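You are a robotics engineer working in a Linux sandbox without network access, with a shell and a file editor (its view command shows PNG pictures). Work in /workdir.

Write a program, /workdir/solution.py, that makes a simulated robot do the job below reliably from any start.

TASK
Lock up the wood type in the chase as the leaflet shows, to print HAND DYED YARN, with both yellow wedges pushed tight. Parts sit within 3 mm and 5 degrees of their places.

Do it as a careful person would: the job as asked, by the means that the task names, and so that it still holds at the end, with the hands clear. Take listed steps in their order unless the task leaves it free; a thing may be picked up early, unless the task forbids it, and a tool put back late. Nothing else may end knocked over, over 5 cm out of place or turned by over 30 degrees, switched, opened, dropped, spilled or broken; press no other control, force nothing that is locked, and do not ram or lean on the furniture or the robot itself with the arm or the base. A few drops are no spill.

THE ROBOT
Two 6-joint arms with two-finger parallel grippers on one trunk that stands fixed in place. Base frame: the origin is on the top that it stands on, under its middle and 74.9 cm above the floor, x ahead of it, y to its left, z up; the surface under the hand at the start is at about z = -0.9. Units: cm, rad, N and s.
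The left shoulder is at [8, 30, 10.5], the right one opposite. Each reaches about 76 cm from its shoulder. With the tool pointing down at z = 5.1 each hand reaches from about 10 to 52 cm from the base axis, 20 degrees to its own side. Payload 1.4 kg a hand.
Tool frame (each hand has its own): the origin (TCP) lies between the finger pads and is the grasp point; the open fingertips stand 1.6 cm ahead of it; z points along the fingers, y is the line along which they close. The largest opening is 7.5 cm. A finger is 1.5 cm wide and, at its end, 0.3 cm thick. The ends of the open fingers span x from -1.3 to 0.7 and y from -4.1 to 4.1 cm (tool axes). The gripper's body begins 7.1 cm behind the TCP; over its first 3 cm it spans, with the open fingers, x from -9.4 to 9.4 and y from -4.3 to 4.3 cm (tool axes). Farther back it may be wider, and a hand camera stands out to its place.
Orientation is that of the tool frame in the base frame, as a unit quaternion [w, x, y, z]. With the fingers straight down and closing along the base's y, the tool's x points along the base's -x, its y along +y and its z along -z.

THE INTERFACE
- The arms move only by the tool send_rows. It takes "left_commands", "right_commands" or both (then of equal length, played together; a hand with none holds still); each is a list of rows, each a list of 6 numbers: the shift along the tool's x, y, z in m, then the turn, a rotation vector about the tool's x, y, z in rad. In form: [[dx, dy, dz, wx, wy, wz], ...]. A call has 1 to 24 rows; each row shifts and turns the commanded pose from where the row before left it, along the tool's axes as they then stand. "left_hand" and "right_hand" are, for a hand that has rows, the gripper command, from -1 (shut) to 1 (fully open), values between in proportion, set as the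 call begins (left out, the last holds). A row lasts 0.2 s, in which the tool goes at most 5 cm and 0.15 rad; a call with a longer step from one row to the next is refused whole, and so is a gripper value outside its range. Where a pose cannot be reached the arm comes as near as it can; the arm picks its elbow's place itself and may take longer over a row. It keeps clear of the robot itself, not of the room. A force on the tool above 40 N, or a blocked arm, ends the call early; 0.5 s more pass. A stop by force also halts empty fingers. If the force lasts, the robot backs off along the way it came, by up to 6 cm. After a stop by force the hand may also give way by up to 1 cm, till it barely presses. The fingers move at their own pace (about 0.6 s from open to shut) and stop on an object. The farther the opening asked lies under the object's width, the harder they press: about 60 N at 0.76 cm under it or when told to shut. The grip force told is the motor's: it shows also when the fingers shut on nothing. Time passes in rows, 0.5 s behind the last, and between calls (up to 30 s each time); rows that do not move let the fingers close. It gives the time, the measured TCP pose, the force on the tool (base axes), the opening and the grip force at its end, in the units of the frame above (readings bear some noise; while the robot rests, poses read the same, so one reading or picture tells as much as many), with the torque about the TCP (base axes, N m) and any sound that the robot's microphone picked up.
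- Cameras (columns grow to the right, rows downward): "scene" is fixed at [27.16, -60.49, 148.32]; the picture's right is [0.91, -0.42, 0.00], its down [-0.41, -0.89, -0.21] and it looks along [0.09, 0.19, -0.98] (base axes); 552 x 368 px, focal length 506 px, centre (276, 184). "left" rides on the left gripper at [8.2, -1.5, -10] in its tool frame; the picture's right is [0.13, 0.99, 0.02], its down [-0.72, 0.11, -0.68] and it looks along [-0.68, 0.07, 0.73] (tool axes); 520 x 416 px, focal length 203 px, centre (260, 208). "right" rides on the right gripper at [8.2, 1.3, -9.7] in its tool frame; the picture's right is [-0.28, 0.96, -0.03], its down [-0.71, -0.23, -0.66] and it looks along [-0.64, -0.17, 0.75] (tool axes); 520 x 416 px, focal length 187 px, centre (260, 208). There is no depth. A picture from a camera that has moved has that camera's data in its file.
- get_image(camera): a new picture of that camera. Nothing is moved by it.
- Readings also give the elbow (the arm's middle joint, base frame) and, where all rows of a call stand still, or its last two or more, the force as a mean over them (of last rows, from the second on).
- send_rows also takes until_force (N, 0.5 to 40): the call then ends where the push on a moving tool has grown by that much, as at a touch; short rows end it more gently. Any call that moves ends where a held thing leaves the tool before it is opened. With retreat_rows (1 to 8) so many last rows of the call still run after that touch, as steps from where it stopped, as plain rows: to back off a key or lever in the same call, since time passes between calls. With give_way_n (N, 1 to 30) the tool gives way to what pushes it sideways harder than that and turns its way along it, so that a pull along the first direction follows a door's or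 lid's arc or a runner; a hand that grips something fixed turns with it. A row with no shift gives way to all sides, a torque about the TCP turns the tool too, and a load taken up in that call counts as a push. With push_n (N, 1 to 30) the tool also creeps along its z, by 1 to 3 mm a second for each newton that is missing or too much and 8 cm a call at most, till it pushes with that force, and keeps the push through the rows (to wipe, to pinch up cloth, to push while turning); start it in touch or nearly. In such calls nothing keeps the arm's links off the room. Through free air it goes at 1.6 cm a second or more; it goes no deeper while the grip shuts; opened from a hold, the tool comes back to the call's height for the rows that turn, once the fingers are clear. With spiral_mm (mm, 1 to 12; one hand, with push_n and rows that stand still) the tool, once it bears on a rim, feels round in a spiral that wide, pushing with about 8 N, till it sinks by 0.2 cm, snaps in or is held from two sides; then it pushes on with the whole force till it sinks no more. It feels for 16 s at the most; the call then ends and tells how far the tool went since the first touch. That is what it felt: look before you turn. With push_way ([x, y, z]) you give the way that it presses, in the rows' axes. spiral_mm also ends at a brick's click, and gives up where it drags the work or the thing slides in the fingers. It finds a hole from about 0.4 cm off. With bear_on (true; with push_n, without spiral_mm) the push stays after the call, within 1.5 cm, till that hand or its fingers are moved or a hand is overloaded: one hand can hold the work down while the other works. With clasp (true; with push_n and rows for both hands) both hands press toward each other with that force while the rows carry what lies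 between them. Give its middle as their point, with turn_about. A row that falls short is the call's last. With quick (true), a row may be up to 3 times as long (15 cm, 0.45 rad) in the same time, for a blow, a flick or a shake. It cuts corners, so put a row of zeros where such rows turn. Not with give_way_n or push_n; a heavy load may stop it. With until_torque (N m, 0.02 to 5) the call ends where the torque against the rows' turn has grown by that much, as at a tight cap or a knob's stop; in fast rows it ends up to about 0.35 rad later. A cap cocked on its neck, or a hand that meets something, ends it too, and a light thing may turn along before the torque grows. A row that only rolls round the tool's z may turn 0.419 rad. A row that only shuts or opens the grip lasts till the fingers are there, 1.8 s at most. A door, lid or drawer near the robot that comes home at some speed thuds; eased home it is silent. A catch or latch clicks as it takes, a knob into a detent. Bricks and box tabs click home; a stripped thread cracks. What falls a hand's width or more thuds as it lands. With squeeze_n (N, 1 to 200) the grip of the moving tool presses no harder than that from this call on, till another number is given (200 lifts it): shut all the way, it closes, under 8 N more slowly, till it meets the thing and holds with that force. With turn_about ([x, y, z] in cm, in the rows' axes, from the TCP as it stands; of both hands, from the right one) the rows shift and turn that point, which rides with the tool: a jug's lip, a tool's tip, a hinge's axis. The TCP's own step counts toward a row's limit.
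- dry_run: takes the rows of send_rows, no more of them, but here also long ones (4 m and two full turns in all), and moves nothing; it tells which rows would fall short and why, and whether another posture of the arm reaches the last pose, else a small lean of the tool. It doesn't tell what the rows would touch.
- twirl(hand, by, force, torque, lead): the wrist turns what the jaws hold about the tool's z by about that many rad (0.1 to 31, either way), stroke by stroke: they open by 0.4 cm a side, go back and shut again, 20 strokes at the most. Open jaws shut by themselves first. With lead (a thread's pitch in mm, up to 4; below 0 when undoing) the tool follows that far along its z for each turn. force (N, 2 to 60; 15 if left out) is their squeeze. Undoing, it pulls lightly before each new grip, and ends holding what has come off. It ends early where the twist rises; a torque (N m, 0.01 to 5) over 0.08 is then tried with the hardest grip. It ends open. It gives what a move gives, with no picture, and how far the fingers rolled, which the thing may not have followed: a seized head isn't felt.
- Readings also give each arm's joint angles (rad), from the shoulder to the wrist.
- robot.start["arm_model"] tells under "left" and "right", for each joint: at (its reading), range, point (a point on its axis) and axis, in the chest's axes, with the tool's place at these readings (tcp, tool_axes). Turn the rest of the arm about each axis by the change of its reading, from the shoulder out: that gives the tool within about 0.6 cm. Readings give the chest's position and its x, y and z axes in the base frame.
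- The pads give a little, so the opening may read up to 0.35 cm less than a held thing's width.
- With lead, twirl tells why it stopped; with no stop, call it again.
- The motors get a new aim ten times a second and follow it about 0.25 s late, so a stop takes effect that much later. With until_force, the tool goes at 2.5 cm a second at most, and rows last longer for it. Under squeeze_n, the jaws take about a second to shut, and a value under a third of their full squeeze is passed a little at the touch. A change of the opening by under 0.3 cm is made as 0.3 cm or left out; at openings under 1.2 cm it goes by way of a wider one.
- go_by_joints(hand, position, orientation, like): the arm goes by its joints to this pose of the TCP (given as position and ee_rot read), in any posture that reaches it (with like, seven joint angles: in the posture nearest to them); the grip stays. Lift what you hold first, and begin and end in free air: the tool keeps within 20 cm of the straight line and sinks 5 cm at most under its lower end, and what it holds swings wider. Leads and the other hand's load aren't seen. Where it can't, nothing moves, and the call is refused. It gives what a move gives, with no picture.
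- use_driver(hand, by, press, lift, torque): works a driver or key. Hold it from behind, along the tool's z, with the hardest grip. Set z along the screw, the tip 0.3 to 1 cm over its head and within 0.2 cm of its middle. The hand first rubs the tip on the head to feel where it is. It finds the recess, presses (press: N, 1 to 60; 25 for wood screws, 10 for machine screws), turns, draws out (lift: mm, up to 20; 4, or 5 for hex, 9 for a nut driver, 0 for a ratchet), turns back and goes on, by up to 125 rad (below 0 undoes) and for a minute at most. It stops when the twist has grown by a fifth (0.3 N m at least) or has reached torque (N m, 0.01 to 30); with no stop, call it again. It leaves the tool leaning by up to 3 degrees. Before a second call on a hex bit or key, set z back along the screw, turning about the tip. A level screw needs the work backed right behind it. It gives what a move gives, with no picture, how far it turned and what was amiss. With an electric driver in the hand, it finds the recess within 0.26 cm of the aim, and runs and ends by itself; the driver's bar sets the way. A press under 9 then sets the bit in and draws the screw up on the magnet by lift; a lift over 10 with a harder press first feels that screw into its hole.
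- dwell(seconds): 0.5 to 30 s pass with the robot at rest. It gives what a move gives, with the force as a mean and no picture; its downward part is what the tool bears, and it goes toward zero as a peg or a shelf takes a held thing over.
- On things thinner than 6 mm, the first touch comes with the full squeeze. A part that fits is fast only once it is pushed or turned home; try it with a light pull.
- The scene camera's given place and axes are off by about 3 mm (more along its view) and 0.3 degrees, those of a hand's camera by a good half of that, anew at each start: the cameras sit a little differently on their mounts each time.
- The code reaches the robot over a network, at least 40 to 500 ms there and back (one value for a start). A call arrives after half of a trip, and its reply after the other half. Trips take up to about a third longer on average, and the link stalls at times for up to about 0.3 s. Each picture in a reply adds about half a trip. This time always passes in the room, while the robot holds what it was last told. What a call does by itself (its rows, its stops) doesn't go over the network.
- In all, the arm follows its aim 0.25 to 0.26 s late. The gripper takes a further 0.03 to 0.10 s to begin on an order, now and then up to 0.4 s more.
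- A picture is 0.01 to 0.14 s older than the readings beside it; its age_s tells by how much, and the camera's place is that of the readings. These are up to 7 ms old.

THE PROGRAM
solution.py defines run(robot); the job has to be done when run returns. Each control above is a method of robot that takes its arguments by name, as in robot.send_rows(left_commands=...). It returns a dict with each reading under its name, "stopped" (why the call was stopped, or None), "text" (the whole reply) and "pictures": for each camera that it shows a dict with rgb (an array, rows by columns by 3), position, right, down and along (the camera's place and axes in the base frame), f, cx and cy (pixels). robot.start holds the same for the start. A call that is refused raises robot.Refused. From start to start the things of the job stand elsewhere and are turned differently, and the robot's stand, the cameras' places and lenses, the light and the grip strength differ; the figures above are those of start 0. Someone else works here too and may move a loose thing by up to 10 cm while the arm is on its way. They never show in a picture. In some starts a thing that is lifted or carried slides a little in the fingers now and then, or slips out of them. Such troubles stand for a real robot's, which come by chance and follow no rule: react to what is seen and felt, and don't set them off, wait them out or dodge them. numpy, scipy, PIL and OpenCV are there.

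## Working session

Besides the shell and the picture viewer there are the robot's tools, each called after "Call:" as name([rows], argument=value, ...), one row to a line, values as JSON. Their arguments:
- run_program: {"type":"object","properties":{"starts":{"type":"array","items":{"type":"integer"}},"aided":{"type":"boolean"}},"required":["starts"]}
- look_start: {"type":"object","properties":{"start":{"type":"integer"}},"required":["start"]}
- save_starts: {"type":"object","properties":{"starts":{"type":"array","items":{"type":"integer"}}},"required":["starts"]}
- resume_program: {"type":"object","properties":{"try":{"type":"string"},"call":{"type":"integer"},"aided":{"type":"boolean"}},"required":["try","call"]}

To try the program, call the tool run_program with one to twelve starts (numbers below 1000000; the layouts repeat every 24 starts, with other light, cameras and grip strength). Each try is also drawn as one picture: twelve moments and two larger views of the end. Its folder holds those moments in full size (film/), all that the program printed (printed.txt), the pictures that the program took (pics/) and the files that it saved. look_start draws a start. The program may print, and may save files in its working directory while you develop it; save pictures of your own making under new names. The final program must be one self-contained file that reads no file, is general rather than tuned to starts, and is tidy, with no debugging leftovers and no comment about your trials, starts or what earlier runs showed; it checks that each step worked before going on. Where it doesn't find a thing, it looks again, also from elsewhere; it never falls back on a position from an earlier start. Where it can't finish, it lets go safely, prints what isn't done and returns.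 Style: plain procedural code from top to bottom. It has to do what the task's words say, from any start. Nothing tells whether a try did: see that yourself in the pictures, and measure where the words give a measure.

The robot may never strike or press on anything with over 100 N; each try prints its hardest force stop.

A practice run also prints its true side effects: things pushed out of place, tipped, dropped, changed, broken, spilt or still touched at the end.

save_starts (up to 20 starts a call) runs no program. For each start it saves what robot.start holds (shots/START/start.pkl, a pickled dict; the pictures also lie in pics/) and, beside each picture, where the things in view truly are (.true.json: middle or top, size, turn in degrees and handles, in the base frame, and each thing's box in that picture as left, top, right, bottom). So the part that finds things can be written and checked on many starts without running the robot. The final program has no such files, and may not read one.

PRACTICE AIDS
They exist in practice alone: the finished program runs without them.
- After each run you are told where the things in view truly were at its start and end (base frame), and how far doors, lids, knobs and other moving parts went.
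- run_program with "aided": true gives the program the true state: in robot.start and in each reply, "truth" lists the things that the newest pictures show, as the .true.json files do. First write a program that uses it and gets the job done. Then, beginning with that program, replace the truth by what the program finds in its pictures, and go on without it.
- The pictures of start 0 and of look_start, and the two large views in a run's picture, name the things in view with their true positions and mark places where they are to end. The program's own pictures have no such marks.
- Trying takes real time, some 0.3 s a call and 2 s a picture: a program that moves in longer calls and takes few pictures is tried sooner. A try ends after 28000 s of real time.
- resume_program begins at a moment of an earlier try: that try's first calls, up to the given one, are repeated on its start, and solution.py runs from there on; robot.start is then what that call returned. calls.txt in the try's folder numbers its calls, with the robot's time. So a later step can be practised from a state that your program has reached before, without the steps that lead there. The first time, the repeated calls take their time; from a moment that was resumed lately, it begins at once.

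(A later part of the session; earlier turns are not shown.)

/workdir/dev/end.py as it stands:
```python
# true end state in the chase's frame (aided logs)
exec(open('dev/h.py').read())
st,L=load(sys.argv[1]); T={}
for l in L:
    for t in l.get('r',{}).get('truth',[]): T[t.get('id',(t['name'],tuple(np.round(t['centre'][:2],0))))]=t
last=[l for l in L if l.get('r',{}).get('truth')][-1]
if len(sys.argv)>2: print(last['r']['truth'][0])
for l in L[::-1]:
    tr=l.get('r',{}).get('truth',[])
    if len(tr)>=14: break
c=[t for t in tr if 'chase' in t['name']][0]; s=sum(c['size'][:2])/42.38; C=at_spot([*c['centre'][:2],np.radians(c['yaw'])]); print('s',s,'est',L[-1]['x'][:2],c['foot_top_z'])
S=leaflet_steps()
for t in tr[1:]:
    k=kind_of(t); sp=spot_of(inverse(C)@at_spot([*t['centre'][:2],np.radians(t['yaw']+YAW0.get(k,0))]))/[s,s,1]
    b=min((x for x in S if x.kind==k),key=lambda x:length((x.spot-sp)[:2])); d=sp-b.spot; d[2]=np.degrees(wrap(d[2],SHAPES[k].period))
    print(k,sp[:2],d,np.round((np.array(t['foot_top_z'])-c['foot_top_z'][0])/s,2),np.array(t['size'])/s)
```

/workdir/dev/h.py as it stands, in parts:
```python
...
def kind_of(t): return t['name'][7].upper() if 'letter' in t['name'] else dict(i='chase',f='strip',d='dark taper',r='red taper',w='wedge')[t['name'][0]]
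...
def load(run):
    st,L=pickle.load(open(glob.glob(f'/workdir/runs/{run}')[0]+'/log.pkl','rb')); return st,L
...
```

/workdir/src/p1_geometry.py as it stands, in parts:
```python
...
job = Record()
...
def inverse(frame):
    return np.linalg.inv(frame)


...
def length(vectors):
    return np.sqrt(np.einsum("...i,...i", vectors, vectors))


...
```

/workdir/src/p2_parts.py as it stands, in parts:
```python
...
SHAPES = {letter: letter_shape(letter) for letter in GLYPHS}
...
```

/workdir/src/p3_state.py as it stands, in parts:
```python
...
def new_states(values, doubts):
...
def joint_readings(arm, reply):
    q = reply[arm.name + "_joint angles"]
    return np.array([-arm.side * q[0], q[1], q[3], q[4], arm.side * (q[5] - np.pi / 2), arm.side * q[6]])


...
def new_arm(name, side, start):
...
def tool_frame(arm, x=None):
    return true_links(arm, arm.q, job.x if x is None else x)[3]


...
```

Call:
run_program(starts=[0,1,2,3,4,6,7,8,9,10,11,12], aided=true)

```text
start 0: the program ran to its end; ended at 3585 s after 1502 calls; force stops 0; side effects: tf y2 is still touched; picture: runs/018_start0/film.png
truly, at the start (base frame, cm): iron chase middle [44.9, -22.7, 0.0], turned -31.0 degrees; letter n block middle [66.8, -18.4, 0.3], turned -104.0 degrees; letter a block middle [42.6, -3.5, 0.3], turned 3.0 degrees; letter h block middle [35.4, -7.1, 0.3], turned 16.0 degrees; furniture strip middle [57.6, -28.7, 0.0], turned 60.0 degrees; letter d block middle [31.1, -36.2, 0.3], turned -168.0 degrees; letter e block middle [63.8, -51.5, 0.3], turned 160.0 degrees; letter y block middle [34.2, 0.5, 0.3], turned -32.0 degrees; letter d block middle [13.4, 2.3, 0.3], turned 54.0 degrees; furniture strip middle [36.1, -44.9, 0.0], turned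 42.0 degrees; letter n block middle [10.6, -15.4, 0.3], turned 86.0 degrees; letter r block middle [20.5, -38.3, 0.3], turned 10.0 degrees; letter a block middle [28.7, -13.4, 0.3], turned 54.0 degrees; letter y block middle [76.2, -25.7, 0.3], turned -38.0 degrees; dark taper stick middle [63.6, -33.3, 0.0], turned 54.0 degrees; red taper stick middle [77.7, -38.7, 0.0], turned 51.0 degrees
truly, at the end (base frame, cm): iron chase middle [44.9, -22.7, 0.0], turned -31.0 degrees; letter d block middle [40.0, -17.8, 0.8], turned -33.0 degrees; letter n block middle [37.0, -22.5, 0.8], turned -34.0 degrees; letter a block middle [48.4, -16.7, 0.8], turned -33.0 degrees; letter h block middle [51.6, -18.8, 0.8], turned -34.0 degrees; furniture strip middle [42.5, -23.1, 0.6], turned -36.0 degrees; letter d block middle [42.8, -13.0, 0.8], turned -32.0 degrees; letter e block middle [42.6, -19.5, 0.8], turned -33.0 degrees; letter y block middle [45.4, -21.3, 0.8], turned -33.0 degrees; letter d block middle [48.4, -23.2, 0.8], turned -33.0 degrees; furniture strip middle [45.6, -18.2, 0.6], turned -33.0 degrees; letter n block middle [45.6, -14.8, 0.8], turned 147.0 degrees; letter r block middle [39.5, -24.3, 0.8], turned -34.0 degrees; letter a block middle [42.2, -26.3, 0.8], turned -36.0 degrees; letter y block middle [45.8, -28.8, 3.1], turned -31.0 degrees; dark taper stick middle [41.0, -34.6, 2.6], turned 37.0 degrees
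CRASH Trouble('the Y is not in its place: something is in the way down')
calls 1502 real 3613 cpu 213

start 1: the program ran to its end; ended at 1254 s after 456 calls; force stops 0; side effects: tf n2 is still touched; picture: runs/018_start1/film.png
truly, at the start (base frame, cm): iron chase middle [29.9, -21.9, 0.0], turned -42.0 degrees; letter d block middle [16.9, 13.2, 0.3], turned 135.0 degrees; letter n block middle [30.5, -0.5, 0.3], turned -29.0 degrees; letter a block middle [22.6, -5.7, 0.3], turned 137.0 degrees; letter h block middle [39.8, -8.4, 0.3], turned -145.0 degrees; furniture strip middle [30.3, -55.6, 0.0], turned -12.0 degrees; letter d block middle [66.5, -45.9, 0.3], turned -27.0 degrees; letter e block middle [25.3, -44.0, 0.3], turned 109.0 degrees; letter y block middle [21.1, -37.7, 0.3], turned -141.0 degrees; letter d block middle [50.0, -22.8, 0.3], turned 29.0 degrees; furniture strip middle [45.3, -38.9, 0.0], turned 49.0 degrees; letter n block middle [-9.5, -21.3, 0.3], turned -89.0 degrees; letter r block middle [47.0, -15.8, 0.3], turned -143.0 degrees; letter a block middle [-8.1, -5.3, 0.3], turned -32.0 degrees; letter y block middle [66.0, -30.9, 0.3], turned 150.0 degrees; dark taper stick middle [36.1, -39.0, 0.0], turned 49.0 degrees
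truly, at the end (base frame, cm): iron chase middle [29.9, -21.9, 0.0], turned -42.0 degrees; letter d block middle [19.2, -23.4, 0.9], turned 48.0 degrees; letter n block middle [22.3, -19.9, 0.9], turned 48.0 degrees; letter a block middle [22.6, -5.7, 0.3], turned 137.0 degrees; letter h block middle [39.8, -8.4, 0.3], turned -145.0 degrees; furniture strip middle [22.8, -57.1, 0.0], turned -13.0 degrees; letter d block middle [66.5, -45.9, 0.3], turned -27.0 degrees; letter e block middle [25.3, -44.0, 0.3], turned 109.0 degrees; letter y block middle [21.1, -37.7, 0.3], turned -141.0 degrees; letter d block middle [50.0, -22.8, 0.3], turned 29.0 degrees; furniture strip middle [45.3, -38.9, 0.0], turned 49.0 degrees; letter n block middle [13.8, -13.3, 5.0], turned -94.0 degrees; letter r block middle [47.0, -15.8, 0.3], turned -143.0 degrees; letter a block middle [-8.1, -5.3, 0.3], turned -32.0 degrees; letter y block middle [66.0, -30.9, 0.3], turned 150.0 degrees; dark taper stick middle [36.1, -39.0, 0.0], turned 49.0 degrees
CRASH Trouble('the N is not in its place: None')
calls 456 real 1479 cpu 201

start 2: the program ran to its end; ended at 1917 s after 714 calls; force stops 0; side effects: the hand isn't clear of tf quoin2; picture: runs/018_start2/film.png
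truly, at the start (base frame, cm): iron chase middle [31.4, 4.7, 0.1], turned -98.0 degrees; letter d block middle [32.8, 31.2, 0.4], turned -92.0 degrees; letter n block middle [48.1, 9.4, 0.4], turned -60.0 degrees; letter a block middle [53.2, 32.2, 0.4], turned 171.0 degrees; letter h block middle [44.6, -8.9, 0.4], turned 36.0 degrees; furniture strip middle [14.9, -9.6, 0.1], turned 2.0 degrees; letter d block middle [20.3, 25.8, 0.4], turned -100.0 degrees; letter e block middle [26.2, 25.3, 0.4], turned -3.0 degrees; letter y block middle [33.9, 23.8, 0.4], turned -91.0 degrees; letter d block middle [1.4, -17.9, 0.4], turned -61.0 degrees; furniture strip middle [22.8, -20.1, 0.1], turned 166.0 degrees; letter n block middle [47.4, 26.0, 0.4], turned -12.0 degrees; letter r block middle [46.3, 2.5, 0.4], turned 79.0 degrees; letter a block middle [28.8, 37.7, 0.4], turned -168.0 degrees; letter y block middle [10.0, 10.0, 0.4], turned -144.0 degrees; dark taper stick middle [31.1, -13.7, 0.1], turned 172.0 degrees
truly, at the end (base frame, cm): iron chase middle [31.4, 4.7, 0.1], turned -98.0 degrees; letter d block middle [34.0, 11.3, 0.9], turned -98.0 degrees; letter n block middle [48.1, 9.4, 0.4], turned -60.0 degrees; letter a block middle [58.9, 38.3, 0.4], turned 174.0 degrees; letter h block middle [38.1, 0.5, 0.9], turned 82.0 degrees; furniture strip middle [36.1, 6.0, 0.7], turned 82.0 degrees; letter d block middle [39.5, 10.6, 0.9], turned -98.0 degrees; letter e block middle [33.6, 8.2, 0.9], turned -98.0 degrees; letter y block middle [33.1, 4.8, 0.9], turned -98.0 degrees; letter d block middle [32.7, 1.2, 0.9], turned -98.0 degrees; furniture strip middle [26.9, -21.3, -0.1], turned 163.0 degrees; letter n block middle [39.0, 7.3, 0.9],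 turned -98.0 degrees; letter r block middle [46.3, 2.5, 0.4], turned 79.0 degrees; letter a block middle [38.6, 3.9, 0.9], turned -98.0 degrees; letter y block middle [10.0, 10.0, 0.4], turned -144.0 degrees; dark taper stick middle [30.6, -15.2, 0.1], turned 180.0 degrees
CRASH Trouble('the strip is not in its place: the fingers have missed the strip')
calls 714 real 2057 cpu 237

start 3: the program ran to its end; ended at 2063 s after 818 calls; force stops 0; side effects: none; picture: runs/018_start3/film.png
truly, at the start (base frame, cm): iron chase middle [34.3, -0.2, 0.4], turned -93.0 degrees; letter d block middle [48.2, 32.9, 0.7], turned 130.0 degrees; letter n block middle [53.4, 27.2, 0.7], turned -103.0 degrees; letter a block middle [35.5, -30.0, 0.7], turned 102.0 degrees; letter h block middle [42.3, -16.8, 0.7], turned 76.0 degrees; furniture strip middle [23.0, -37.0, 0.5], turned -152.0 degrees; letter d block middle [16.1, -5.5, 0.7], turned 109.0 degrees; letter e block middle [25.6, 18.6, 0.7], turned -103.0 degrees; letter y block middle [49.8, 17.7, 0.7], turned -51.0 degrees; letter d block middle [36.9, 16.9, 0.7], turned 141.0 degrees; furniture strip middle [25.1, -22.7, 0.5], turned 168.0 degrees; letter n block middle [40.9, -22.7, 0.7], turned -105.0 degrees; letter r block middle [33.5, -20.2, 0.7], turned -106.0 degrees; letter a block middle [30.7, 28.9, 0.7], turned -172.0 degrees; letter y block middle [18.2, 13.0, 0.7], turned 38.0 degrees; dark taper stick middle [41.6, -40.9, 0.5], turned 8.0 degrees
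truly, at the end (base frame, cm): iron chase middle [34.3, -0.2, 0.4], turned -93.0 degrees; letter d block middle [35.9, -3.6, 1.3], turned -93.0 degrees; letter n block middle [30.8, 7.0, 1.3], turned -93.0 degrees; letter a block middle [41.6, -0.4, 1.3], turned -93.0 degrees; letter h block middle [41.4, -3.9, 1.3], turned 87.0 degrees; furniture strip middle [33.4, 1.7, 1.0], turned -93.0 degrees; letter d block middle [41.9, 6.4, 1.3], turned -93.0 degrees; letter e block middle [36.2, 3.5, 1.3], turned -93.0 degrees; letter y block middle [30.4, -3.1, 1.3], turned -93.0 degrees; letter d block middle [36.4, 6.7, 1.3], turned -93.0 degrees; furniture strip middle [38.9, 1.4, 1.0], turned -93.0 degrees; letter n block middle [41.8, 3.1, 1.3], turned -93.0 degrees; letter r block middle [30.7, 3.9, 1.3], turned -93.0 degrees; letter a block middle [30.6, 0.6, 1.3], turned -93.0 degrees; letter y block middle [36.1, 0.0, 1.3], turned -93.0 degrees; dark taper stick middle [35.8, -6.9, 1.0], turned -3.0 degrees
calls 818 real 2403 cpu 202

start 4: the program ran to its end; ended at 10619 s after 4136 calls; force stops 0; side effects: none; picture: runs/018_start4/film.png
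truly, at the start (base frame, cm): iron chase middle [37.7, -16.8, 0.3], turned -56.0 degrees; letter d block middle [39.6, -40.7, 0.6], turned 141.0 degrees; letter n block middle [13.9, -21.4, 0.6], turned -109.0 degrees; letter a block middle [9.4, -14.4, 0.6], turned -11.0 degrees; letter h block middle [50.3, -46.5, 0.6], turned -64.0 degrees; furniture strip middle [36.5, -35.6, 0.3], turned -137.0 degrees; letter d block middle [74.6, -26.3, 0.6], turned -84.0 degrees; letter e block middle [33.5, 4.9, 0.6], turned 146.0 degrees; letter y block middle [19.3, -7.5, 0.6], turned 15.0 degrees; letter d block middle [12.1, -0.9, 0.6], turned 28.0 degrees; furniture strip middle [58.1, -57.7, 0.3], turned 136.0 degrees; letter n block middle [21.9, 16.0, 0.6], turned -3.0 degrees; letter r block middle [57.6, -41.8, 0.6], turned 2.0 degrees; letter a block middle [37.6, 13.4, 0.6], turned 139.0 degrees; letter y block middle [-5.5, -8.2, 0.6], turned -131.0 degrees; dark taper stick middle [58.1, -32.8, 0.3], turned -39.0 degrees
truly, at the end (base frame, cm): iron chase middle [37.7, -16.8, 0.3], turned -56.0 degrees; letter d block middle [35.3, -10.3, 1.1], turned -56.0 degrees; letter n block middle [13.9, -21.4, 0.6], turned -109.0 degrees; letter a block middle [43.5, -12.7, 1.1], turned -56.0 degrees; letter h block middle [45.4, -15.6, 1.1], turned -56.0 degrees; furniture strip middle [40.3, -12.9, 0.8], turned 124.0 degrees; letter d block middle [68.1, -27.2, 1.6], turned -83.0 degrees; letter e block middle [37.1, -12.8, 1.1], turned -56.0 degrees; letter y block middle [38.9, -15.6, 1.1], turned -56.0 degrees; letter d block middle [39.8, -7.3, 1.1], turned -56.0 degrees; furniture strip middle [58.1, -57.7, 0.3], turned 136.0 degrees; letter n block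 middle [41.6, -10.0, 1.1], turned 124.0 degrees; letter r block middle [57.6, -41.8, 0.6], turned 2.0 degrees; letter a block middle [37.6, 13.4, 0.6], turned 139.0 degrees; letter y block middle [-5.5, -8.2, 0.6], turned -131.0 degrees; dark taper stick middle [58.0, -32.9, 0.3], turned -39.0 degrees
CRASH Trouble('the D is not in its place: no D is to be seen')
calls 4136 real 8856 cpu 1014

start 6: the program ran to its end; ended at 8926 s after 3379 calls; force stops 0; side effects: none; picture: runs/018_start6/film.png
truly, at the start (base frame, cm): iron chase middle [38.5, -16.5, 0.8], turned -29.0 degrees; letter n block middle [27.2, -5.0, 1.0], turned 110.0 degrees; letter a block middle [41.3, -0.2, 1.0], turned -75.0 degrees; letter h block middle [56.4, -11.0, 1.0], turned 46.0 degrees; furniture strip middle [51.0, -37.5, 0.8], turned -131.0 degrees; letter d block middle [75.8, -21.9, 1.0], turned -116.0 degrees; letter e block middle [2.8, -15.9, 1.0], turned 6.0 degrees; letter y block middle [32.4, -31.0, 1.0], turned 52.0 degrees; letter d block middle [21.1, -8.4, 1.0], turned -145.0 degrees; furniture strip middle [50.0, -26.4, 0.8], turned 37.0 degrees; letter n block middle [18.3, -27.9, 1.0], turned -64.0 degrees; letter r block middle [62.7, -31.5, 1.0], turned -98.0 degrees; letter a block middle [23.1, 9.7, 1.0], turned 156.0 degrees; letter y block middle [15.6, 16.1, 1.0], turned -124.0 degrees; dark taper stick middle [68.4, -45.5, 0.8], turned 102.0 degrees; red taper stick middle [60.9, -42.1, 0.8], turned 73.0 degrees
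truly, at the end (base frame, cm): iron chase middle [38.5, -16.5, 0.8], turned -29.0 degrees; letter d block middle [36.1, -7.3, 1.5], turned -29.0 degrees; letter n block middle [38.9, -8.9, 1.5], turned -29.0 degrees; letter a block middle [41.2, -0.2, 1.0], turned -74.0 degrees; letter h block middle [44.6, -12.0, 1.5], turned -29.0 degrees; furniture strip middle [51.0, -37.5, 0.8], turned -131.0 degrees; letter d block middle [70.9, -19.9, 1.9], turned -115.0 degrees; letter e block middle [36.2, -13.4, 1.5], turned -29.0 degrees; letter y block middle [39.1, -15.0, 1.5], turned -30.0 degrees; letter d block middle [33.6, -11.9, 1.5], turned -29.0 degrees; furniture strip middle [39.0, -11.9, 1.3], turned -29.0 degrees; letter n block middle [18.3, -27.9, 1.0], turned -64.0 degrees; letter r block middle [62.7, -31.5, 1.0], turned -98.0 degrees; letter a block middle [41.7, -10.4, 1.5], turned -29.0 degrees; dark taper stick middle [68.4, -45.5, 0.8], turned 102.0 degrees; red taper stick middle [60.9, -42.1, 0.8], turned 73.0 degrees
CRASH Trouble('the D is not in its place: no D is to be seen')
calls 3379 real 7442 cpu 794

start 7: the program ran to its end; ended at 3938 s after 1545 calls; force stops 1, the hardest at 40 N; side effects: none; picture: runs/018_start7/film.png
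truly, at the start (base frame, cm): iron chase middle [41.0, -19.7, 0.9], turned -38.0 degrees; letter d block middle [81.5, -21.2, 1.2], turned 28.0 degrees; letter n block middle [33.2, 1.0, 1.2], turned 123.0 degrees; letter h block middle [24.2, -37.8, 1.2], turned -104.0 degrees; furniture strip middle [56.8, -30.4, 0.9], turned -120.0 degrees; letter e block middle [14.7, -19.6, 1.2], turned -29.0 degrees; letter y block middle [0.2, -14.5, 1.2], turned 81.0 degrees; letter d block middle [22.1, 13.3, 1.2], turned -22.0 degrees; furniture strip middle [78.5, -38.0, 0.9], turned 63.0 degrees; letter n block middle [33.6, -46.2, 1.2], turned 37.0 degrees; letter r block middle [15.5, -4.5, 1.2], turned 110.0 degrees; letter a block middle [13.8, 9.5, 1.2], turned -67.0 degrees; letter y block middle [27.1, -9.9, 1.2], turned 169.0 degrees; dark taper stick middle [32.7, -34.8, 0.9], turned -24.0 degrees; red taper stick middle [63.1, -56.3, 0.9], turned 153.0 degrees; wedge quoin middle [63.3, -17.0, 1.0], turned -50.0 degrees
truly, at the end (base frame, cm): iron chase middle [41.0, -19.7, 0.9], turned -38.0 degrees; letter d block middle [46.6, -21.7, 2.2], turned -171.0 degrees; letter n block middle [42.7, -11.6, 1.7], turned 142.0 degrees; letter a block middle [17.8, -29.6, 1.2], turned 110.0 degrees; letter h block middle [48.2, -15.9, 1.7], turned -38.0 degrees; furniture strip middle [42.4, -14.9, 1.4], turned 142.0 degrees; letter d block middle [36.6, -14.0, 1.7], turned -38.0 degrees; letter e block middle [39.2, -16.0, 1.7], turned -38.0 degrees; letter y block middle [41.9, -18.1, 1.7], turned -38.0 degrees; letter d block middle [40.0, -9.6, 1.7], turned -38.0 degrees; furniture strip middle [77.3, -37.8, 0.6], turned 70.0 degrees; letter n block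 middle [33.6, -46.2, 1.2], turned 37.0 degrees; letter r block middle [15.5, -4.5, 1.2], turned 110.0 degrees; letter a block middle [45.4, -13.8, 1.7], turned -38.0 degrees; letter y block middle [27.1, -9.9, 1.2], turned 169.0 degrees; dark taper stick middle [32.7, -34.8, 0.9], turned -24.0 degrees
CRASH Trouble('the strip is not in its place: the strip is gone')
calls 1545 real 3520 cpu 315

start 8: the program ran to its end; ended at 2036 s after 782 calls; force stops 0; side effects: none; picture: runs/018_start8/film.png
truly, at the start (base frame, cm): iron chase middle [36.3, -28.6, 0.6], turned -79.0 degrees; letter d block middle [50.1, -22.8, 0.9], turned 17.0 degrees; letter n block middle [35.3, -14.5, 0.9], turned -117.0 degrees; letter a block middle [27.5, 0.4, 0.9], turned 79.0 degrees; letter h block middle [22.8, -66.3, 0.9], turned -52.0 degrees; furniture strip middle [25.1, -47.1, 0.7], turned 5.0 degrees; letter d block middle [20.7, -13.7, 0.9], turned 11.0 degrees; letter e block middle [49.2, -54.9, 0.9], turned 72.0 degrees; letter y block middle [46.3, 2.0, 0.9], turned 151.0 degrees; letter d block middle [21.7, -40.5, 0.9], turned 161.0 degrees; furniture strip middle [57.0, -62.6, 0.7], turned 13.0 degrees; letter n block middle [17.3, -24.2, 0.9], turned 68.0 degrees; letter r block middle [12.0, -2.8, 0.9], turned 36.0 degrees; letter a block middle [43.6, -44.8, 0.9], turned 136.0 degrees; letter y block middle [52.2, -43.1, 0.9], turned -97.0 degrees; dark taper stick middle [33.3, -57.1, 0.7], turned 20.0 degrees
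truly, at the end (base frame, cm): iron chase middle [36.3, -28.6, 0.6], turned -79.0 degrees; letter d block middle [41.8, -20.9, 1.4], turned -79.0 degrees; letter n block middle [42.4, -24.0, 1.4], turned 101.0 degrees; letter a block middle [43.1, -27.2, 1.4], turned -79.0 degrees; letter h block middle [43.7, -30.4, 1.4], turned -79.0 degrees; furniture strip middle [40.2, -26.1, 1.2], turned -79.0 degrees; letter d block middle [36.7, -21.9, 1.4], turned -79.0 degrees; letter e block middle [37.3, -24.9, 1.4], turned -79.0 degrees; letter y block middle [33.5, -32.2, 1.4], turned -79.0 degrees; letter d block middle [38.6, -31.4, 1.4], turned -79.0 degrees; furniture strip middle [35.1, -27.1, 1.2], turned -79.0 degrees; letter n block middle [31.6, -22.8, 1.4], turned 101.0 degrees; letter r block middle [32.2, -25.7, 1.4], turned -79.0 degrees; letter a block middle [32.8, -28.7, 1.4], turned -79.0 degrees; letter y block middle [37.9, -28.0, 1.4], turned -79.0 degrees; dark taper stick middle [39.2, -34.4, 1.2], turned 11.0 degrees
calls 782 real 2378 cpu 178

start 9: the program ran to its end; ended at 2200 s after 818 calls; force stops 0; side effects: none; picture: runs/018_start9/film.png
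truly, at the start (base frame, cm): iron chase middle [32.5, -17.3, 0.0], turned -81.0 degrees; letter d block middle [51.3, 12.2, 0.4], turned 114.0 degrees; letter n block middle [35.4, 18.6, 0.4], turned 97.0 degrees; letter a block middle [11.5, -0.1, 0.4], turned 141.0 degrees; letter h block middle [20.1, -1.4, 0.4], turned 5.0 degrees; furniture strip middle [24.3, -36.5, 0.1], turned 8.0 degrees; letter d block middle [41.4, -51.5, 0.4], turned 143.0 degrees; letter e block middle [48.9, -14.4, 0.4], turned -56.0 degrees; letter y block middle [10.9, 14.0, 0.4], turned -176.0 degrees; letter d block middle [26.8, 7.7, 0.4], turned 49.0 degrees; furniture strip middle [23.0, -42.2, 0.1], turned -163.0 degrees; letter n block middle [16.4, -18.1, 0.4], turned -50.0 degrees; letter r block middle [47.0, -5.9, 0.4], turned 117.0 degrees; letter a block middle [50.8, -27.9, 0.4], turned 149.0 degrees; letter y block middle [42.2, 5.6, 0.4], turned 4.0 degrees; dark taper stick middle [21.4, -55.3, 0.1], turned 161.0 degrees
truly, at the end (base frame, cm): iron chase middle [32.5, -17.3, 0.0], turned -81.0 degrees; letter d block middle [34.9, -20.5, 0.9], turned -81.0 degrees; letter n block middle [27.5, -10.6, 0.9], turned -81.0 degrees; letter a block middle [28.5, -17.3, 0.9], turned -81.0 degrees; letter h block middle [40.7, -19.6, 0.9], turned -81.0 degrees; furniture strip middle [37.0, -14.7, 0.7], turned -81.0 degrees; letter d block middle [39.1, -8.9, 0.9], turned -81.0 degrees; letter e block middle [33.8, -13.1, 0.9], turned -81.0 degrees; letter y block middle [29.1, -21.2, 0.9], turned -81.0 degrees; letter d block middle [33.3, -9.8, 0.9], turned -81.0 degrees; furniture strip middle [31.2, -15.6, 0.7], turned 99.0 degrees; letter n block middle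 [39.6, -12.4, 0.9], turned 99.0 degrees; letter r block middle [28.0, -13.8, 0.9], turned -81.0 degrees; letter a block middle [40.2, -16.0, 0.9], turned -81.0 degrees; letter y block middle [34.4, -16.7, 0.9], turned -81.0 degrees; dark taper stick middle [35.5, -23.9, 0.7], turned 9.0 degrees
calls 818 real 2568 cpu 228

start 10: the program ran to its end; ended at 1472 s after 600 calls; force stops 0; side effects: tf spare s was pushed out of place; tf y1 is still touched; picture: runs/018_start10/film.png
truly, at the start (base frame, cm): iron chase middle [41.8, -20.6, 0.5], turned -45.0 degrees; letter d block middle [3.3, -10.7, 0.8], turned 45.0 degrees; letter n block middle [13.8, -23.6, 0.8], turned 86.0 degrees; letter a block middle [33.7, 5.5, 0.8], turned -34.0 degrees; letter h block middle [17.2, 3.4, 0.8], turned 13.0 degrees; furniture strip middle [24.9, -31.8, 0.6], turned -179.0 degrees; letter d block middle [21.8, 13.8, 0.8], turned -18.0 degrees; letter e block middle [34.8, 17.5, 0.8], turned 56.0 degrees; letter y block middle [19.2, -13.5, 0.8], turned 89.0 degrees; letter d block middle [39.4, -0.5, 0.8], turned -113.0 degrees; furniture strip middle [52.9, -37.2, 0.6], turned 46.0 degrees; letter n block middle [73.2, -32.5, 0.8], turned 160.0 degrees; letter r block middle [48.5, -35.4, 0.8], turned -153.0 degrees; letter a block middle [26.0, -7.6, 0.8], turned 80.0 degrees; letter y block middle [60.6, -23.8, 0.8], turned -50.0 degrees; dark taper stick middle [56.7, -40.1, 0.6], turned 48.0 degrees
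truly, at the end (base frame, cm): iron chase middle [41.8, -20.6, 0.5], turned -45.0 degrees; letter d block middle [3.3, -10.7, 0.8], turned 45.0 degrees; letter n block middle [44.6, -12.3, 1.4], turned 135.0 degrees; letter a block middle [33.7, 5.5, 0.8], turned -34.0 degrees; letter h block middle [49.9, -17.6, 1.4], turned -45.0 degrees; furniture strip middle [43.8, -15.8, 1.1], turned 135.0 degrees; letter d block middle [37.9, -14.0, 1.4], turned -45.0 degrees; letter e block middle [40.3, -16.5, 1.4], turned -45.0 degrees; letter y block middle [30.9, 12.0, 0.8], turned 144.0 degrees; letter d block middle [42.0, -9.8, 1.4], turned -45.0 degrees; furniture strip middle [52.9, -37.2, 0.6], turned 46.0 degrees; letter n block middle [73.2, -32.5, 0.8], turned 160.0 degrees; letter r block middle [48.5, -35.4, 0.8], turned -153.0 degrees; letter a block middle [47.2, -14.9, 1.4], turned -45.0 degrees; letter y block middle [60.6, -23.8, 0.8], turned -50.0 degrees; dark taper stick middle [56.7, -40.1, 0.6], turned 48.0 degrees
CRASH Trouble('the Y is not in its place: something is in the way down')
calls 600 real 1806 cpu 121

start 11: the program ran to its end; ended at 2062 s after 831 calls; force stops 0; side effects: none; picture: runs/018_start11/film.png
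truly, at the start (base frame, cm): iron chase middle [37.0, -17.1, 0.3], turned -81.0 degrees; letter d block middle [44.8, 6.5, 0.6], turned -39.0 degrees; letter n block middle [7.0, 10.6, 0.6], turned 98.0 degrees; letter a block middle [13.6, -18.3, 0.6], turned 144.0 degrees; letter h block middle [53.2, 17.0, 0.6], turned 75.0 degrees; furniture strip middle [34.4, -33.9, 0.3], turned 5.0 degrees; letter d block middle [19.5, 10.3, 0.6], turned -21.0 degrees; letter e block middle [19.3, 2.4, 0.6], turned -62.0 degrees; letter y block middle [17.7, 19.3, 0.6], turned 151.0 degrees; letter d block middle [28.9, 1.8, 0.6], turned -96.0 degrees; furniture strip middle [32.4, -38.3, 0.3], turned 16.0 degrees; letter n block middle [37.9, -1.3, 0.6], turned -177.0 degrees; letter r block middle [29.4, -44.3, 0.6], turned -41.0 degrees; letter a block middle [21.5, -42.4, 0.6], turned -92.0 degrees; letter y block middle [58.8, -47.3, 0.6], turned -153.0 degrees; dark taper stick middle [54.3, -58.8, 0.3], turned 168.0 degrees
truly, at the end (base frame, cm): iron chase middle [37.0, -17.1, 0.3], turned -81.0 degrees; letter d block middle [39.3, -20.1, 1.2], turned -81.0 degrees; letter n block middle [32.2, -10.7, 1.2], turned 99.0 degrees; letter a block middle [33.2, -17.1, 1.2], turned -81.0 degrees; letter h block middle [44.8, -19.2, 1.2], turned 99.0 degrees; furniture strip middle [35.7, -15.4, 0.9], turned -81.0 degrees; letter d block middle [43.2, -9.0, 1.2], turned -81.0 degrees; letter e block middle [38.2, -13.1, 1.2], turned -81.0 degrees; letter y block middle [38.7, -16.5, 1.2], turned -81.0 degrees; letter d block middle [37.7, -9.9, 1.2], turned -81.0 degrees; furniture strip middle [41.2, -14.5, 0.9], turned -81.0 degrees; letter n block middle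 [43.7, -12.3, 1.2], turned 99.0 degrees; letter r block middle [32.7, -13.8, 1.2], turned -81.0 degrees; letter a block middle [44.3, -15.7, 1.2], turned -81.0 degrees; letter y block middle [33.8, -20.8, 1.2], turned -81.0 degrees; dark taper stick middle [39.9, -23.3, 0.9], turned 9.0 degrees
calls 831 real 2323 cpu 133

start 12: the program did not end by itself; ended at 386 s after 124 calls; force stops 0; side effects: none; picture: runs/018_start12/film.png
truly, at the start (base frame, cm): iron chase middle [44.6, 26.6, 0.8], turned -140.0 degrees; letter d block middle [67.0, 53.6, 1.1], turned 159.0 degrees; letter n block middle [60.0, 64.4, 1.1], turned -147.0 degrees; letter a block middle [32.7, 15.9, 1.1], turned -56.0 degrees; letter h block middle [48.7, 3.8, 1.1], turned -20.0 degrees; furniture strip middle [68.6, 34.2, 0.8], turned 49.0 degrees; letter d block middle [25.2, 25.6, 1.1], turned 81.0 degrees; letter e block middle [13.1, 11.0, 1.1], turned 132.0 degrees; letter y block middle [18.8, -7.8, 1.1], turned 161.0 degrees; letter d block middle [51.8, 47.8, 1.1], turned 156.0 degrees; furniture strip middle [64.8, 20.3, 0.8], turned -138.0 degrees; letter n block middle [36.5, -0.4, 1.1], turned 60.0 degrees; letter r block middle [18.3, 23.5, 1.1], turned -60.0 degrees; letter a block middle [31.4, 36.5, 1.1], turned -20.0 degrees; letter y block middle [25.4, 4.2, 1.1], turned 75.0 degrees; dark taper stick middle [62.8, 41.5, 0.8], turned -128.0 degrees
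truly, at the end (base frame, cm): iron chase middle [44.6, 26.6, 0.8], turned -140.0 degrees; letter d block middle [67.0, 53.6, 1.1], turned 159.0 degrees; letter n block middle [60.0, 64.4, 1.1], turned -147.0 degrees; letter a block middle [32.7, 15.9, 1.1], turned -56.0 degrees; letter h block middle [48.7, 3.8, 1.1], turned -20.0 degrees; furniture strip middle [68.6, 34.2, 0.8], turned 49.0 degrees; letter d block middle [25.2, 25.6, 1.1], turned 81.0 degrees; letter e block middle [13.1, 11.0, 1.1], turned 132.0 degrees; letter y block middle [18.8, -7.8, 1.1], turned 161.0 degrees; letter d block middle [51.8, 47.8, 1.1], turned 156.0 degrees; furniture strip middle [64.8, 20.3, 0.8], turned -138.0 degrees; letter n block middle [36.5, -0.4, 1.1], turned 60.0 degrees; letter r block middle [18.3, 23.5, 1.1], turned -60.0 degrees; letter a block middle [31.4, 36.5, 1.1], turned -20.0 degrees; letter y block middle [25.4, 4.2, 1.1], turned 75.0 degrees; dark taper stick middle [62.8, 41.5, 0.8], turned -128.0 degrees
```

```bash
cd /workdir; cat > dev/tr.py <<'E'
# tr.py N RUN... : the first N troubles of each run, with the step
import sys,re,glob
for d in sorted(x for a in sys.argv[2:] for x in glob.glob('runs/'+a)):
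    out=[]; k=''
    try: lines=open(d+'/notes.txt').read().splitlines()
    except OSError: print(d,'no notes'); continue
    for l in lines:
        w=l.split()
        if len(w)<3: continue
        if w[1]=='off': k=w[2][:4]
        if w[1] in('TROUBLE','REFUSED') or w[1:3]==['look','failed']: out.append(f"{w[0]} {k}:"+re.sub(r'stopped in row \d+ \(\w+ hand\): |; the commanded.*|\bthe |something is |there is ','',' '.join(w[2:]))[:32])
        if w[1]=='dragged': out.append(f'{w[0]} {k}:DRAG')
    print(d[5:],len(out),'|'.join(out[:int(sys.argv[1])]))
E
python dev/tr.py 11 '018*'; tail -5 runs/018_start12/printed.txt | cut -c1-300; tail -3 runs/018_start12/calls.txt
```

```text
018_start0 50 52 D:D is not where it was|57 D:D is gone|356 Y:in way down|373 Y:in way down|410 Y:in way down|427 Y:in way down|477 Y:in way down|495 Y:in way down|550 Y:in way down|567 Y:in way down|784 stri:arm fell short
018_start1 4 170 N:in way down|411 N:N is gone|428 N:in way down|436 N:in way down
018_start10 28 299 Y:in way down|313 Y:in way down|323 Y:in way down|333 Y:in way down|342 Y:in way down|350 Y:in way down|363 Y:in way down|373 Y:in way down|381 Y:in way down|389 Y:in way down|396 Y:in way down
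018_start11 4 189 H:in way down|201 H:in way down|308 E:E is not where it was|314 E:E is gone
runs/018_start12 no notes
018_start2 50 136 A:A is not where it was|142 A:A is gone|212 stri:fingers have missed strip|339 D:D cannot be reached|345 D:DRAG|347 D:D cannot be reached|347 D:D cannot be reached|347 D:D cannot be reached|352 D:DRAG|354 D:D cannot be reached|354 D:D cannot be reached
018_start3 0 
018_start4 31 310 D:DRAG|316 D:D is gone|334 D:DRAG|341 D:D is gone|474 D:no D is to be seen|606 D:no D is to be seen|742 D:no D is to be seen|874 D:no D is to be seen|1004 D:no D is to be seen|1135 D:no D is to be seen|1271 D:no D is to be seen
018_start6 40 313 Y:held thing left tool|350 D:DRAG|357 D:D is gone|375 D:DRAG|381 D:D is gone|399 D:DRAG|406 D:D is gone|423 D:DRAG|429 D:D is gone|446 D:DRAG|452 D:D is gone
018_start7 92 313 D:DRAG|319 D:D is gone|337 D:DRAG|344 D:D is gone|362 D:DRAG|369 D:D is gone|391 D:DRAG|397 D:D is gone|418 D:DRAG|425 D:D is gone|442 D:DRAG
018_start8 2 482 A:A is not where it was|487 A:A is gone
018_start9 1 267 stri:held thing left tool
122 382.0 s get_image
123 385.4 s send_rows
124 385.4 s get_image
```

```bash
cd /workdir && cat > dev/mv.py <<'E'
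# mv.py RUN from to [kind]: true moves of things between calls
exec(open('dev/h.py').read())
st,L=load(sys.argv[1]); a,b=int(sys.argv[2]),int(sys.argv[3]); seen=[]
for i,l in enumerate(L[:b]):
    for t in l.get('r',{}).get('truth',[]):
        v=np.r_[t['centre'],t['yaw']/20,t['tilt']/20]
        if not any(n==t['name'] and abs(v-w).max()<.16 for n,w in seen):
            seen.append((t['name'],v))
            if i>=a and (len(sys.argv)<5 or kind_of(t)==sys.argv[4]): print(f"{i+1} {kind_of(t)[:3]} {t['centre']} {t['yaw']:.0f} t{t['tilt']}",end=' | ')
print()
E
for r in "4 300 341" "6 340 480" "7 305 440" "2 335 420"; do set -- $r; echo "== $1"; grep -E "drag" runs/018_start$1/notes.txt | head -6 | cut -c1-110; python dev/mv.py 018_start$1 $2 $3; done; grep -E "drag" runs/018_start0/notes.txt | head -6
```

```text
== 4
303 drag plan right 2.45 [ 0.11  0.95 -1.48  0.07] [-11.77  -2.34   0.  ] 1.48
303 drag D [ 74.93 -27.21  -1.47] [-11.77  -2.34   0.  ]
310 dragged True [0.53 0.01 1.79]
327 drag plan right 2.42 [0.4  0.76 1.49 0.15] [-8.83 -1.76  0.  ] 1.48
327 drag D [ 73.95 -27.37  -1.46] [-8.83 -1.76  0.  ]
334 dragged True [ 0.34 -0.16  1.64]
301 Y [38.9, -15.6, 1.1] -56 t0 | 309 D [73.6, -26.4, 0.6] -83 t0 | 330 red [69.6, -39.6, 0.3] -155 t0 | 332 D [73.9, -26.4, 0.6] -83 t0 | 333 D [68.1, -27.2, 1.6] -83 t119 | 
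== 6
342 drag plan right 2.43 [-0.04  0.86  1.75  0.07] [-11.09  -4.59   0.  ] 1.54
342 drag D [ 76.02 -23.06  -2.04] [-11.09  -4.59   0.  ]
350 dragged True [ 0.28 -0.05  1.69]
368 drag plan right 2.54 [-0.03  0.88 -1.18  0.07] [-11.77   2.34   0.  ] 1.55
368 drag D [ 75.89 -23.08  -2.03] [-11.77   2.34   0.  ]
375 dragged True [0.34 0.29 1.13]
398 D [75.8, -21.7, 1.0] -117 t0 | 445 D [75.3, -21.5, 1.0] -117 t0 | 
== 7
304 drag plan right 5.02 [-0.28  1.2  -1.29  0.11] [-11.77  -2.34   0.  ] 3.76
304 drag D [ 82.2  -20.98   0.5 ] [-11.77  -2.34   0.  ]
313 dragged True [ 0.43 -0.26  1.62]
330 drag plan right 5.21 [0.24 1.16 1.2  0.17] [-12.   0.   0.] 3.68
330 drag D [ 82.02 -20.98   0.51] [-12.   0.   0.]
337 dragged False [ 0.31 -0.03  1.95]
312 D [81.3, -21.2, 1.2] 28 t0 | 336 D [79.9, -21.5, 1.2] 29 t0 | 361 D [78.3, -21.9, 1.2] 30 t0 | 390 D [77.2, -22.1, 1.2] 29 t0 | 417 D [76.8, -22.1, 1.2] 29 t0 | 
== 2
339 drag plan left 11.37 [-0.28  0.92  1.99  0.37] [-1.85  0.77  0.  ] 1.43
339 drag D [  0.83 -17.85  -1.07] [-1.85  0.77  0.  ]
345 dragged True [-0.16  0.33 -0.04]
347 drag plan left 4.04 [-0.38  0.69  2.03  0.4 ] [0. 2. 0.] 1.43
347 drag D [  0.69 -18.01  -1.12] [0. 2. 0.]
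352 dragged False [ 0.04  0.51 -0.18]
337 Y [33.1, 4.8, 0.9] -98 t0 | 352 D [1.4, -17.2, 0.4] -61 t0 | 359 D [1.3, -15.0, 0.4] -58 t0 | 373 D [1.0, -14.5, 0.4] -59 t0 | 400 D [-4.1, -12.7, 0.4] -59 t0 | 401 D [-8.3, -12.2, 0.4] -59 t0 | 410 D [-8.2, -12.1, 5.0] -60 t0 | 411 D [7.2, -15.2, 8.8] -81 t17 | 412 D [31.5, 1.0, 5.1] -97 t0 | 414 D [31.3, 0.8, 3.5] -98 t1 | 415 D [31.5, 1.1, 3.8] -97 t0 | 418 D [31.5, 1.1, 3.6] -97 t0 | 419 D [31.4, 0.9, 1.0] -97 t1 | 420 D [31.4, 1.4, 1.0] -98 t1 | 
925 drag plan right 2.76 [0.33 0.9  1.38 0.  ] [-11.09   4.59   0.  ] 1.87
925 drag Y [ 77.27 -25.48  -0.65] [-11.09   4.59   0.  ]
935 dragged True [0.53 0.03 1.36]
953 drag plan right 2.74 [ 0.2   0.9  -1.83  0.07] [-11.09   4.59   0.  ] 1.70
953 drag Y [ 76.91 -25.32  -0.65] [-11.09   4.59   0.  ]
961 dragged True [0.23 0.18 1.11]
```

View /workdir/runs/018_start12/film/11_386s.png

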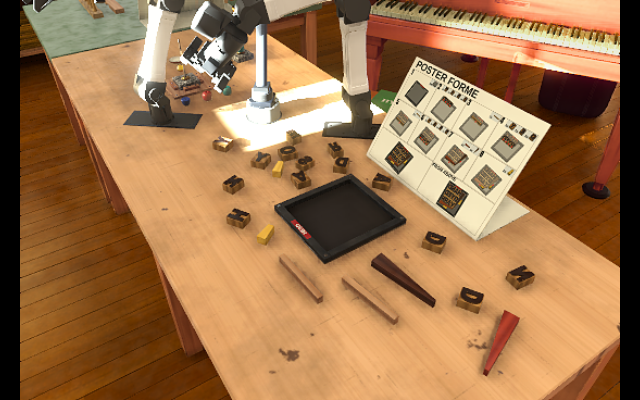

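```bash
cd /workdir && cat > dev/slide.py <<'E'
# per carry: true minus estimated pose of the held part, in tool axes, where it changes
exec(open('dev/h.py').read())
for d in sorted(x for a in sys.argv[1:] for x in glob.glob('runs/'+a)):
    if not os.path.exists(d+'/log.pkl'): continue
    st,L=load(d[5:]); job.x=np.zeros(0); job.cov=np.zeros((0,0)); new_states([0,1],[1,1]); job.arms=[new_arm('left',1,st),new_arm('right',-1,st)]
    ref=None; n=0; out=[]
    for i,l in enumerate(L):
        if 'r' not in l: continue
        h=[t for t in l['things'] if t[3]]
        if not h: ref=None; c0=l['r'].get('clock',0); continue
        if l['name']!='send_rows': continue
        arm=job.arms['right_commands' in l['kw']]; job.x=l['x']
        arm.q=joint_readings(arm,[m['r'] for m in L[max(0,i-9):i] if 'right_joint angles' in m.get('r',{})][-1]); g=inverse(tool_frame(arm))@h[0][2]
        arm.q=joint_readings(arm,l['r']); T=tool_frame(arm); F=T@g; c=(F@[0,0,SHAPES[h[0][0]].top/2*job.x[1],1])[:3]
        tr=[t for t in l['r'].get('truth',[]) if kind_of(t)==h[0][0] and length(t['centre']-c)<(9 if l['r']['stopped'] else 3.5)]
        if ref is None: n+=1; ref=0; last=np.zeros(4)
        if not tr: continue
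        t=min(tr,key=lambda t:length(t['centre']-c))
        if np.isscalar(ref):
            t0=[u for u in L[i-1]['r'].get('truth',[]) if kind_of(u)==h[0][0]]; c1=(h[0][2]@[0,0,SHAPES[h[0][0]].top/2*job.x[1],1])[:3]
            ref=min([u['centre']-c1 for u in t0]+[np.ones(3)*9],key=length); ref=ref if length(ref)<2 else t['centre']-c
        e=np.r_[(t['centre']-c-ref)@T[:3,:3],(t['tilt']-np.degrees(np.arccos(min(F[2,2],1))))/10]
        if abs((e-last)*[.6,.4,1,1]).max()>.45: out.append(f"{i+1}:{h[0][0][:3]}@{l['r']['clock']-c0:.0f}s {e[0]:.1f},{e[2]:.1f},{e[3]*10:.0f}°"+('!' if l['r']['stopped'] else '')); last=e
    print(d[5:],n,'carries',' | '.join(out[:9]))
E
python dev/slide.py 017_start29 018_start0 018_start1 018_start2 018_start3 018_start8 018_start9 018_start10 018_start11; awk '$1>=340 && $1<=392' runs/018_start0/notes.txt | grep -v "descend" | cut -c1-130
```

```text
017_start29 29 carries 349:str@3s -0.1,0.4,5° | 360:str@33s 0.2,0.3,-0° | 663:dar@6s 1.3,4.4,-0°! | 672:dar@2s 0.5,4.5,-1°!
018_start0 23 carries 65:D@7s -0.1,0.1,5° | 78:D@33s -0.2,0.4,-1° | 375:Y@82s 0.2,0.0,6° | 382:Y@96s 0.1,0.6,-0° | 412:Y@44s -0.1,-0.1,7° | 442:Y@109s -0.2,0.2,-0° | 638:Y@13s -0.0,0.2,5° | 659:Y@58s 0.1,0.5,-1° | 743:D@62s -0.0,0.7,-1°
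018_start1 4 carries 421:N@8s 0.1,-0.0,-0°
018_start10 8 carries 286:Y@3s -0.0,1.5,-1° | 315:Y@74s -1.1,1.4,51° | 422:Y@319s -1.2,1.3,46° | 465:Y@427s -0.9,1.5,37° | 497:Y@500s -0.8,1.3,22° | 515:Y@544s -0.6,1.5,3° | 521:Y@560s -0.5,1.4,-1°
018_start11 23 carries 171:H@8s 0.0,1.3,1°
018_start2 9 carries 111:N@8s 0.2,0.3,5° | 122:N@26s -0.0,0.3,-0° | 151:A@3s -0.0,-0.0,7° | 164:A@31s 0.4,0.1,-0°
018_start3 22 carries 
018_start8 18 carries 
018_start9 21 carries 267:str@6s 1.0,4.8,-0°! | 531:R@13s 0.0,0.5,2°
340 deliver [1.38]
342 in hand False 0.67 [0. 0. 0. 0. 0. 0.] chase 1 0.44
349 in hand False 0.67 [0. 0. 0. 0. 0. 0.] chase 2 0.44
356 TROUBLE something is in the way down
357 deliver [1.37]
359 in hand False 0.67 [0. 0. 0. 0. 0. 0.] chase 3 0.44
366 in hand False 0.67 [0. 0. 0. 0. 0. 0.] chase 4 0.44
373 TROUBLE something is in the way down
374 deliver [inf]
374 relay [ 37.96 -35.15  -0.57] 2.67
376 in hand False 0.67 [0. 0. 0. 0. 0. 0.] chase 5 0.44
380 in hand False 0.67 [0. 0. 0. 0. 0. 0.] chase 6 0.44
387 off Y [  1.4  -16.51  -1.64]
387 fetch Y [ 38.16 -35.11  -0.57] right 1.90 at [-0.    0.    2.15] z [ 0.  0. -1.] y [0. 1. 0.]
```

```bash
cd /workdir && Z=0.8 G=1 python dev/show.py 018_start0 a 200 300 328 342 349 359; head -8 runs/018_start1/notes.txt | cut -c1-200; grep -E " off |descend" runs/018_start0/notes.txt | awk '$1>=300 && $1<=356' | cut -c1-60
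```

```text
3 leaflet [44.55 -5.4   5.55  1.03] chase [ 28.8  -23.95]
50 leaflet [45.4  -5.2   5.54  1.05] chase [ 30.95 -22.9    0.79] [-1.13  1.07]
50 stock 20 ['A', 'strip'] [('D', array([ 52., -23.]), 0.56, 3.8, 0.04), ('R', array([ 49., -16.]), 0.48, 3.6, 0.13), ('A', array([-6., -6.]), 0.44, 3.1, 0.14), ('A', array([ 9., -1.]), 0.36, 5.0, 0.0
83 stock 34 ['R'] []
99 stock 40 ['R'] []
114 stock 46 ['R'] []
129 stock 52 ['R'] []
129 things chase:0.61 D:0.79 D:0.78 Y:0.72 Y:0.65 N:0.63 H:0.57 D:0.56 A:0.56 E:0.57 N:0.51 A:0.60 red taper:0.83 strip:0.55 dark taper:0.69 strip:0.34 wedge:0.77 wedge:0.63 block on its face:0.53
305 descend [-0.17 -0.03  0.09]
310 descend [-0.15 -0.09  0.1 ]
311 descend [-0.24 -0.09  0.11]
312 descend [-0.17 -0.1  -0.2 ]
316 off E [ 0.1  -1.02 -0.08]
322 descend [-0.09  0.05  0.04]
326 off E [ 0.1  -0.   -0.32]
326 off Y [inf inf inf]
334 descend [-0.27 -0.16 -0.21]
338 descend [ 0.01 -0.07  0.18]
348 descend [-0.2  -0.04 -0.02]
355 descend [-0.24 -0.    0.1 ]
356 descend [-0.67 -0.12 -1.51]
```

View /workdir/v/a.png

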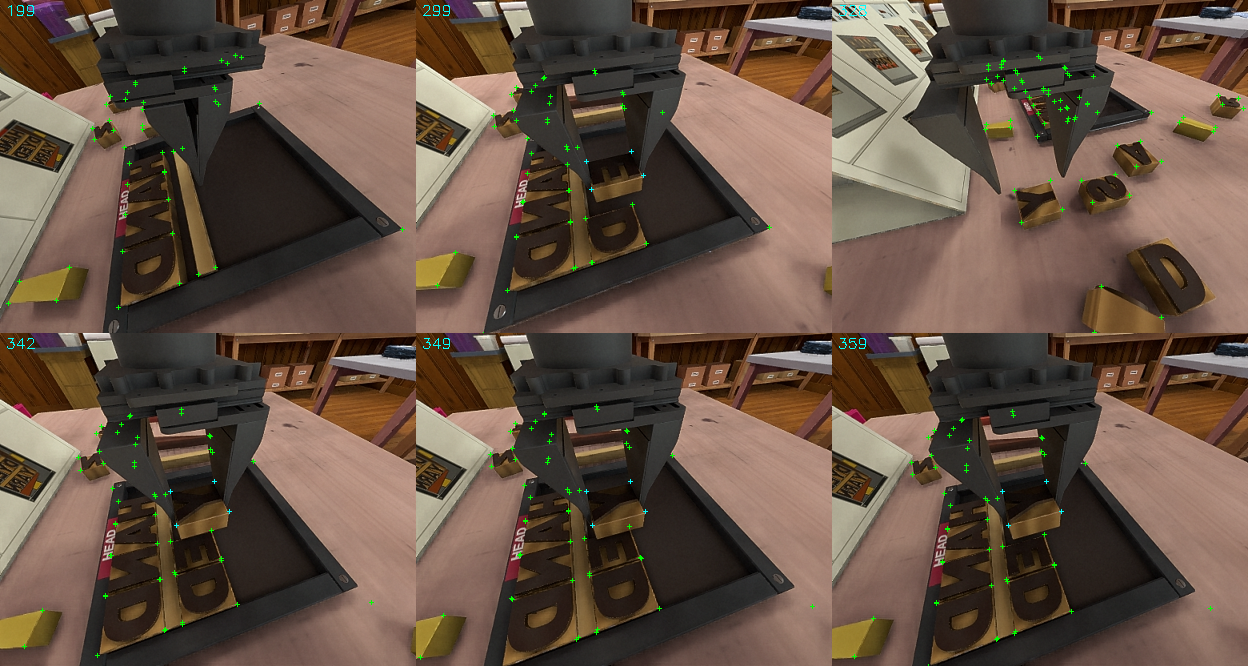

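```bash
cd /workdir && Z=0.8 G=1 python dev/show.py 018_start1 a 3 7 9 11 14 150; sed -n 3,3p runs/018_start1/notes.txt | cut -c200-; python dev/end.py 018_start1 | head -1
```

```text
01)]
s 1.0830580462482304 est [-1.18  1.07] [-0.9, 1.0]
```

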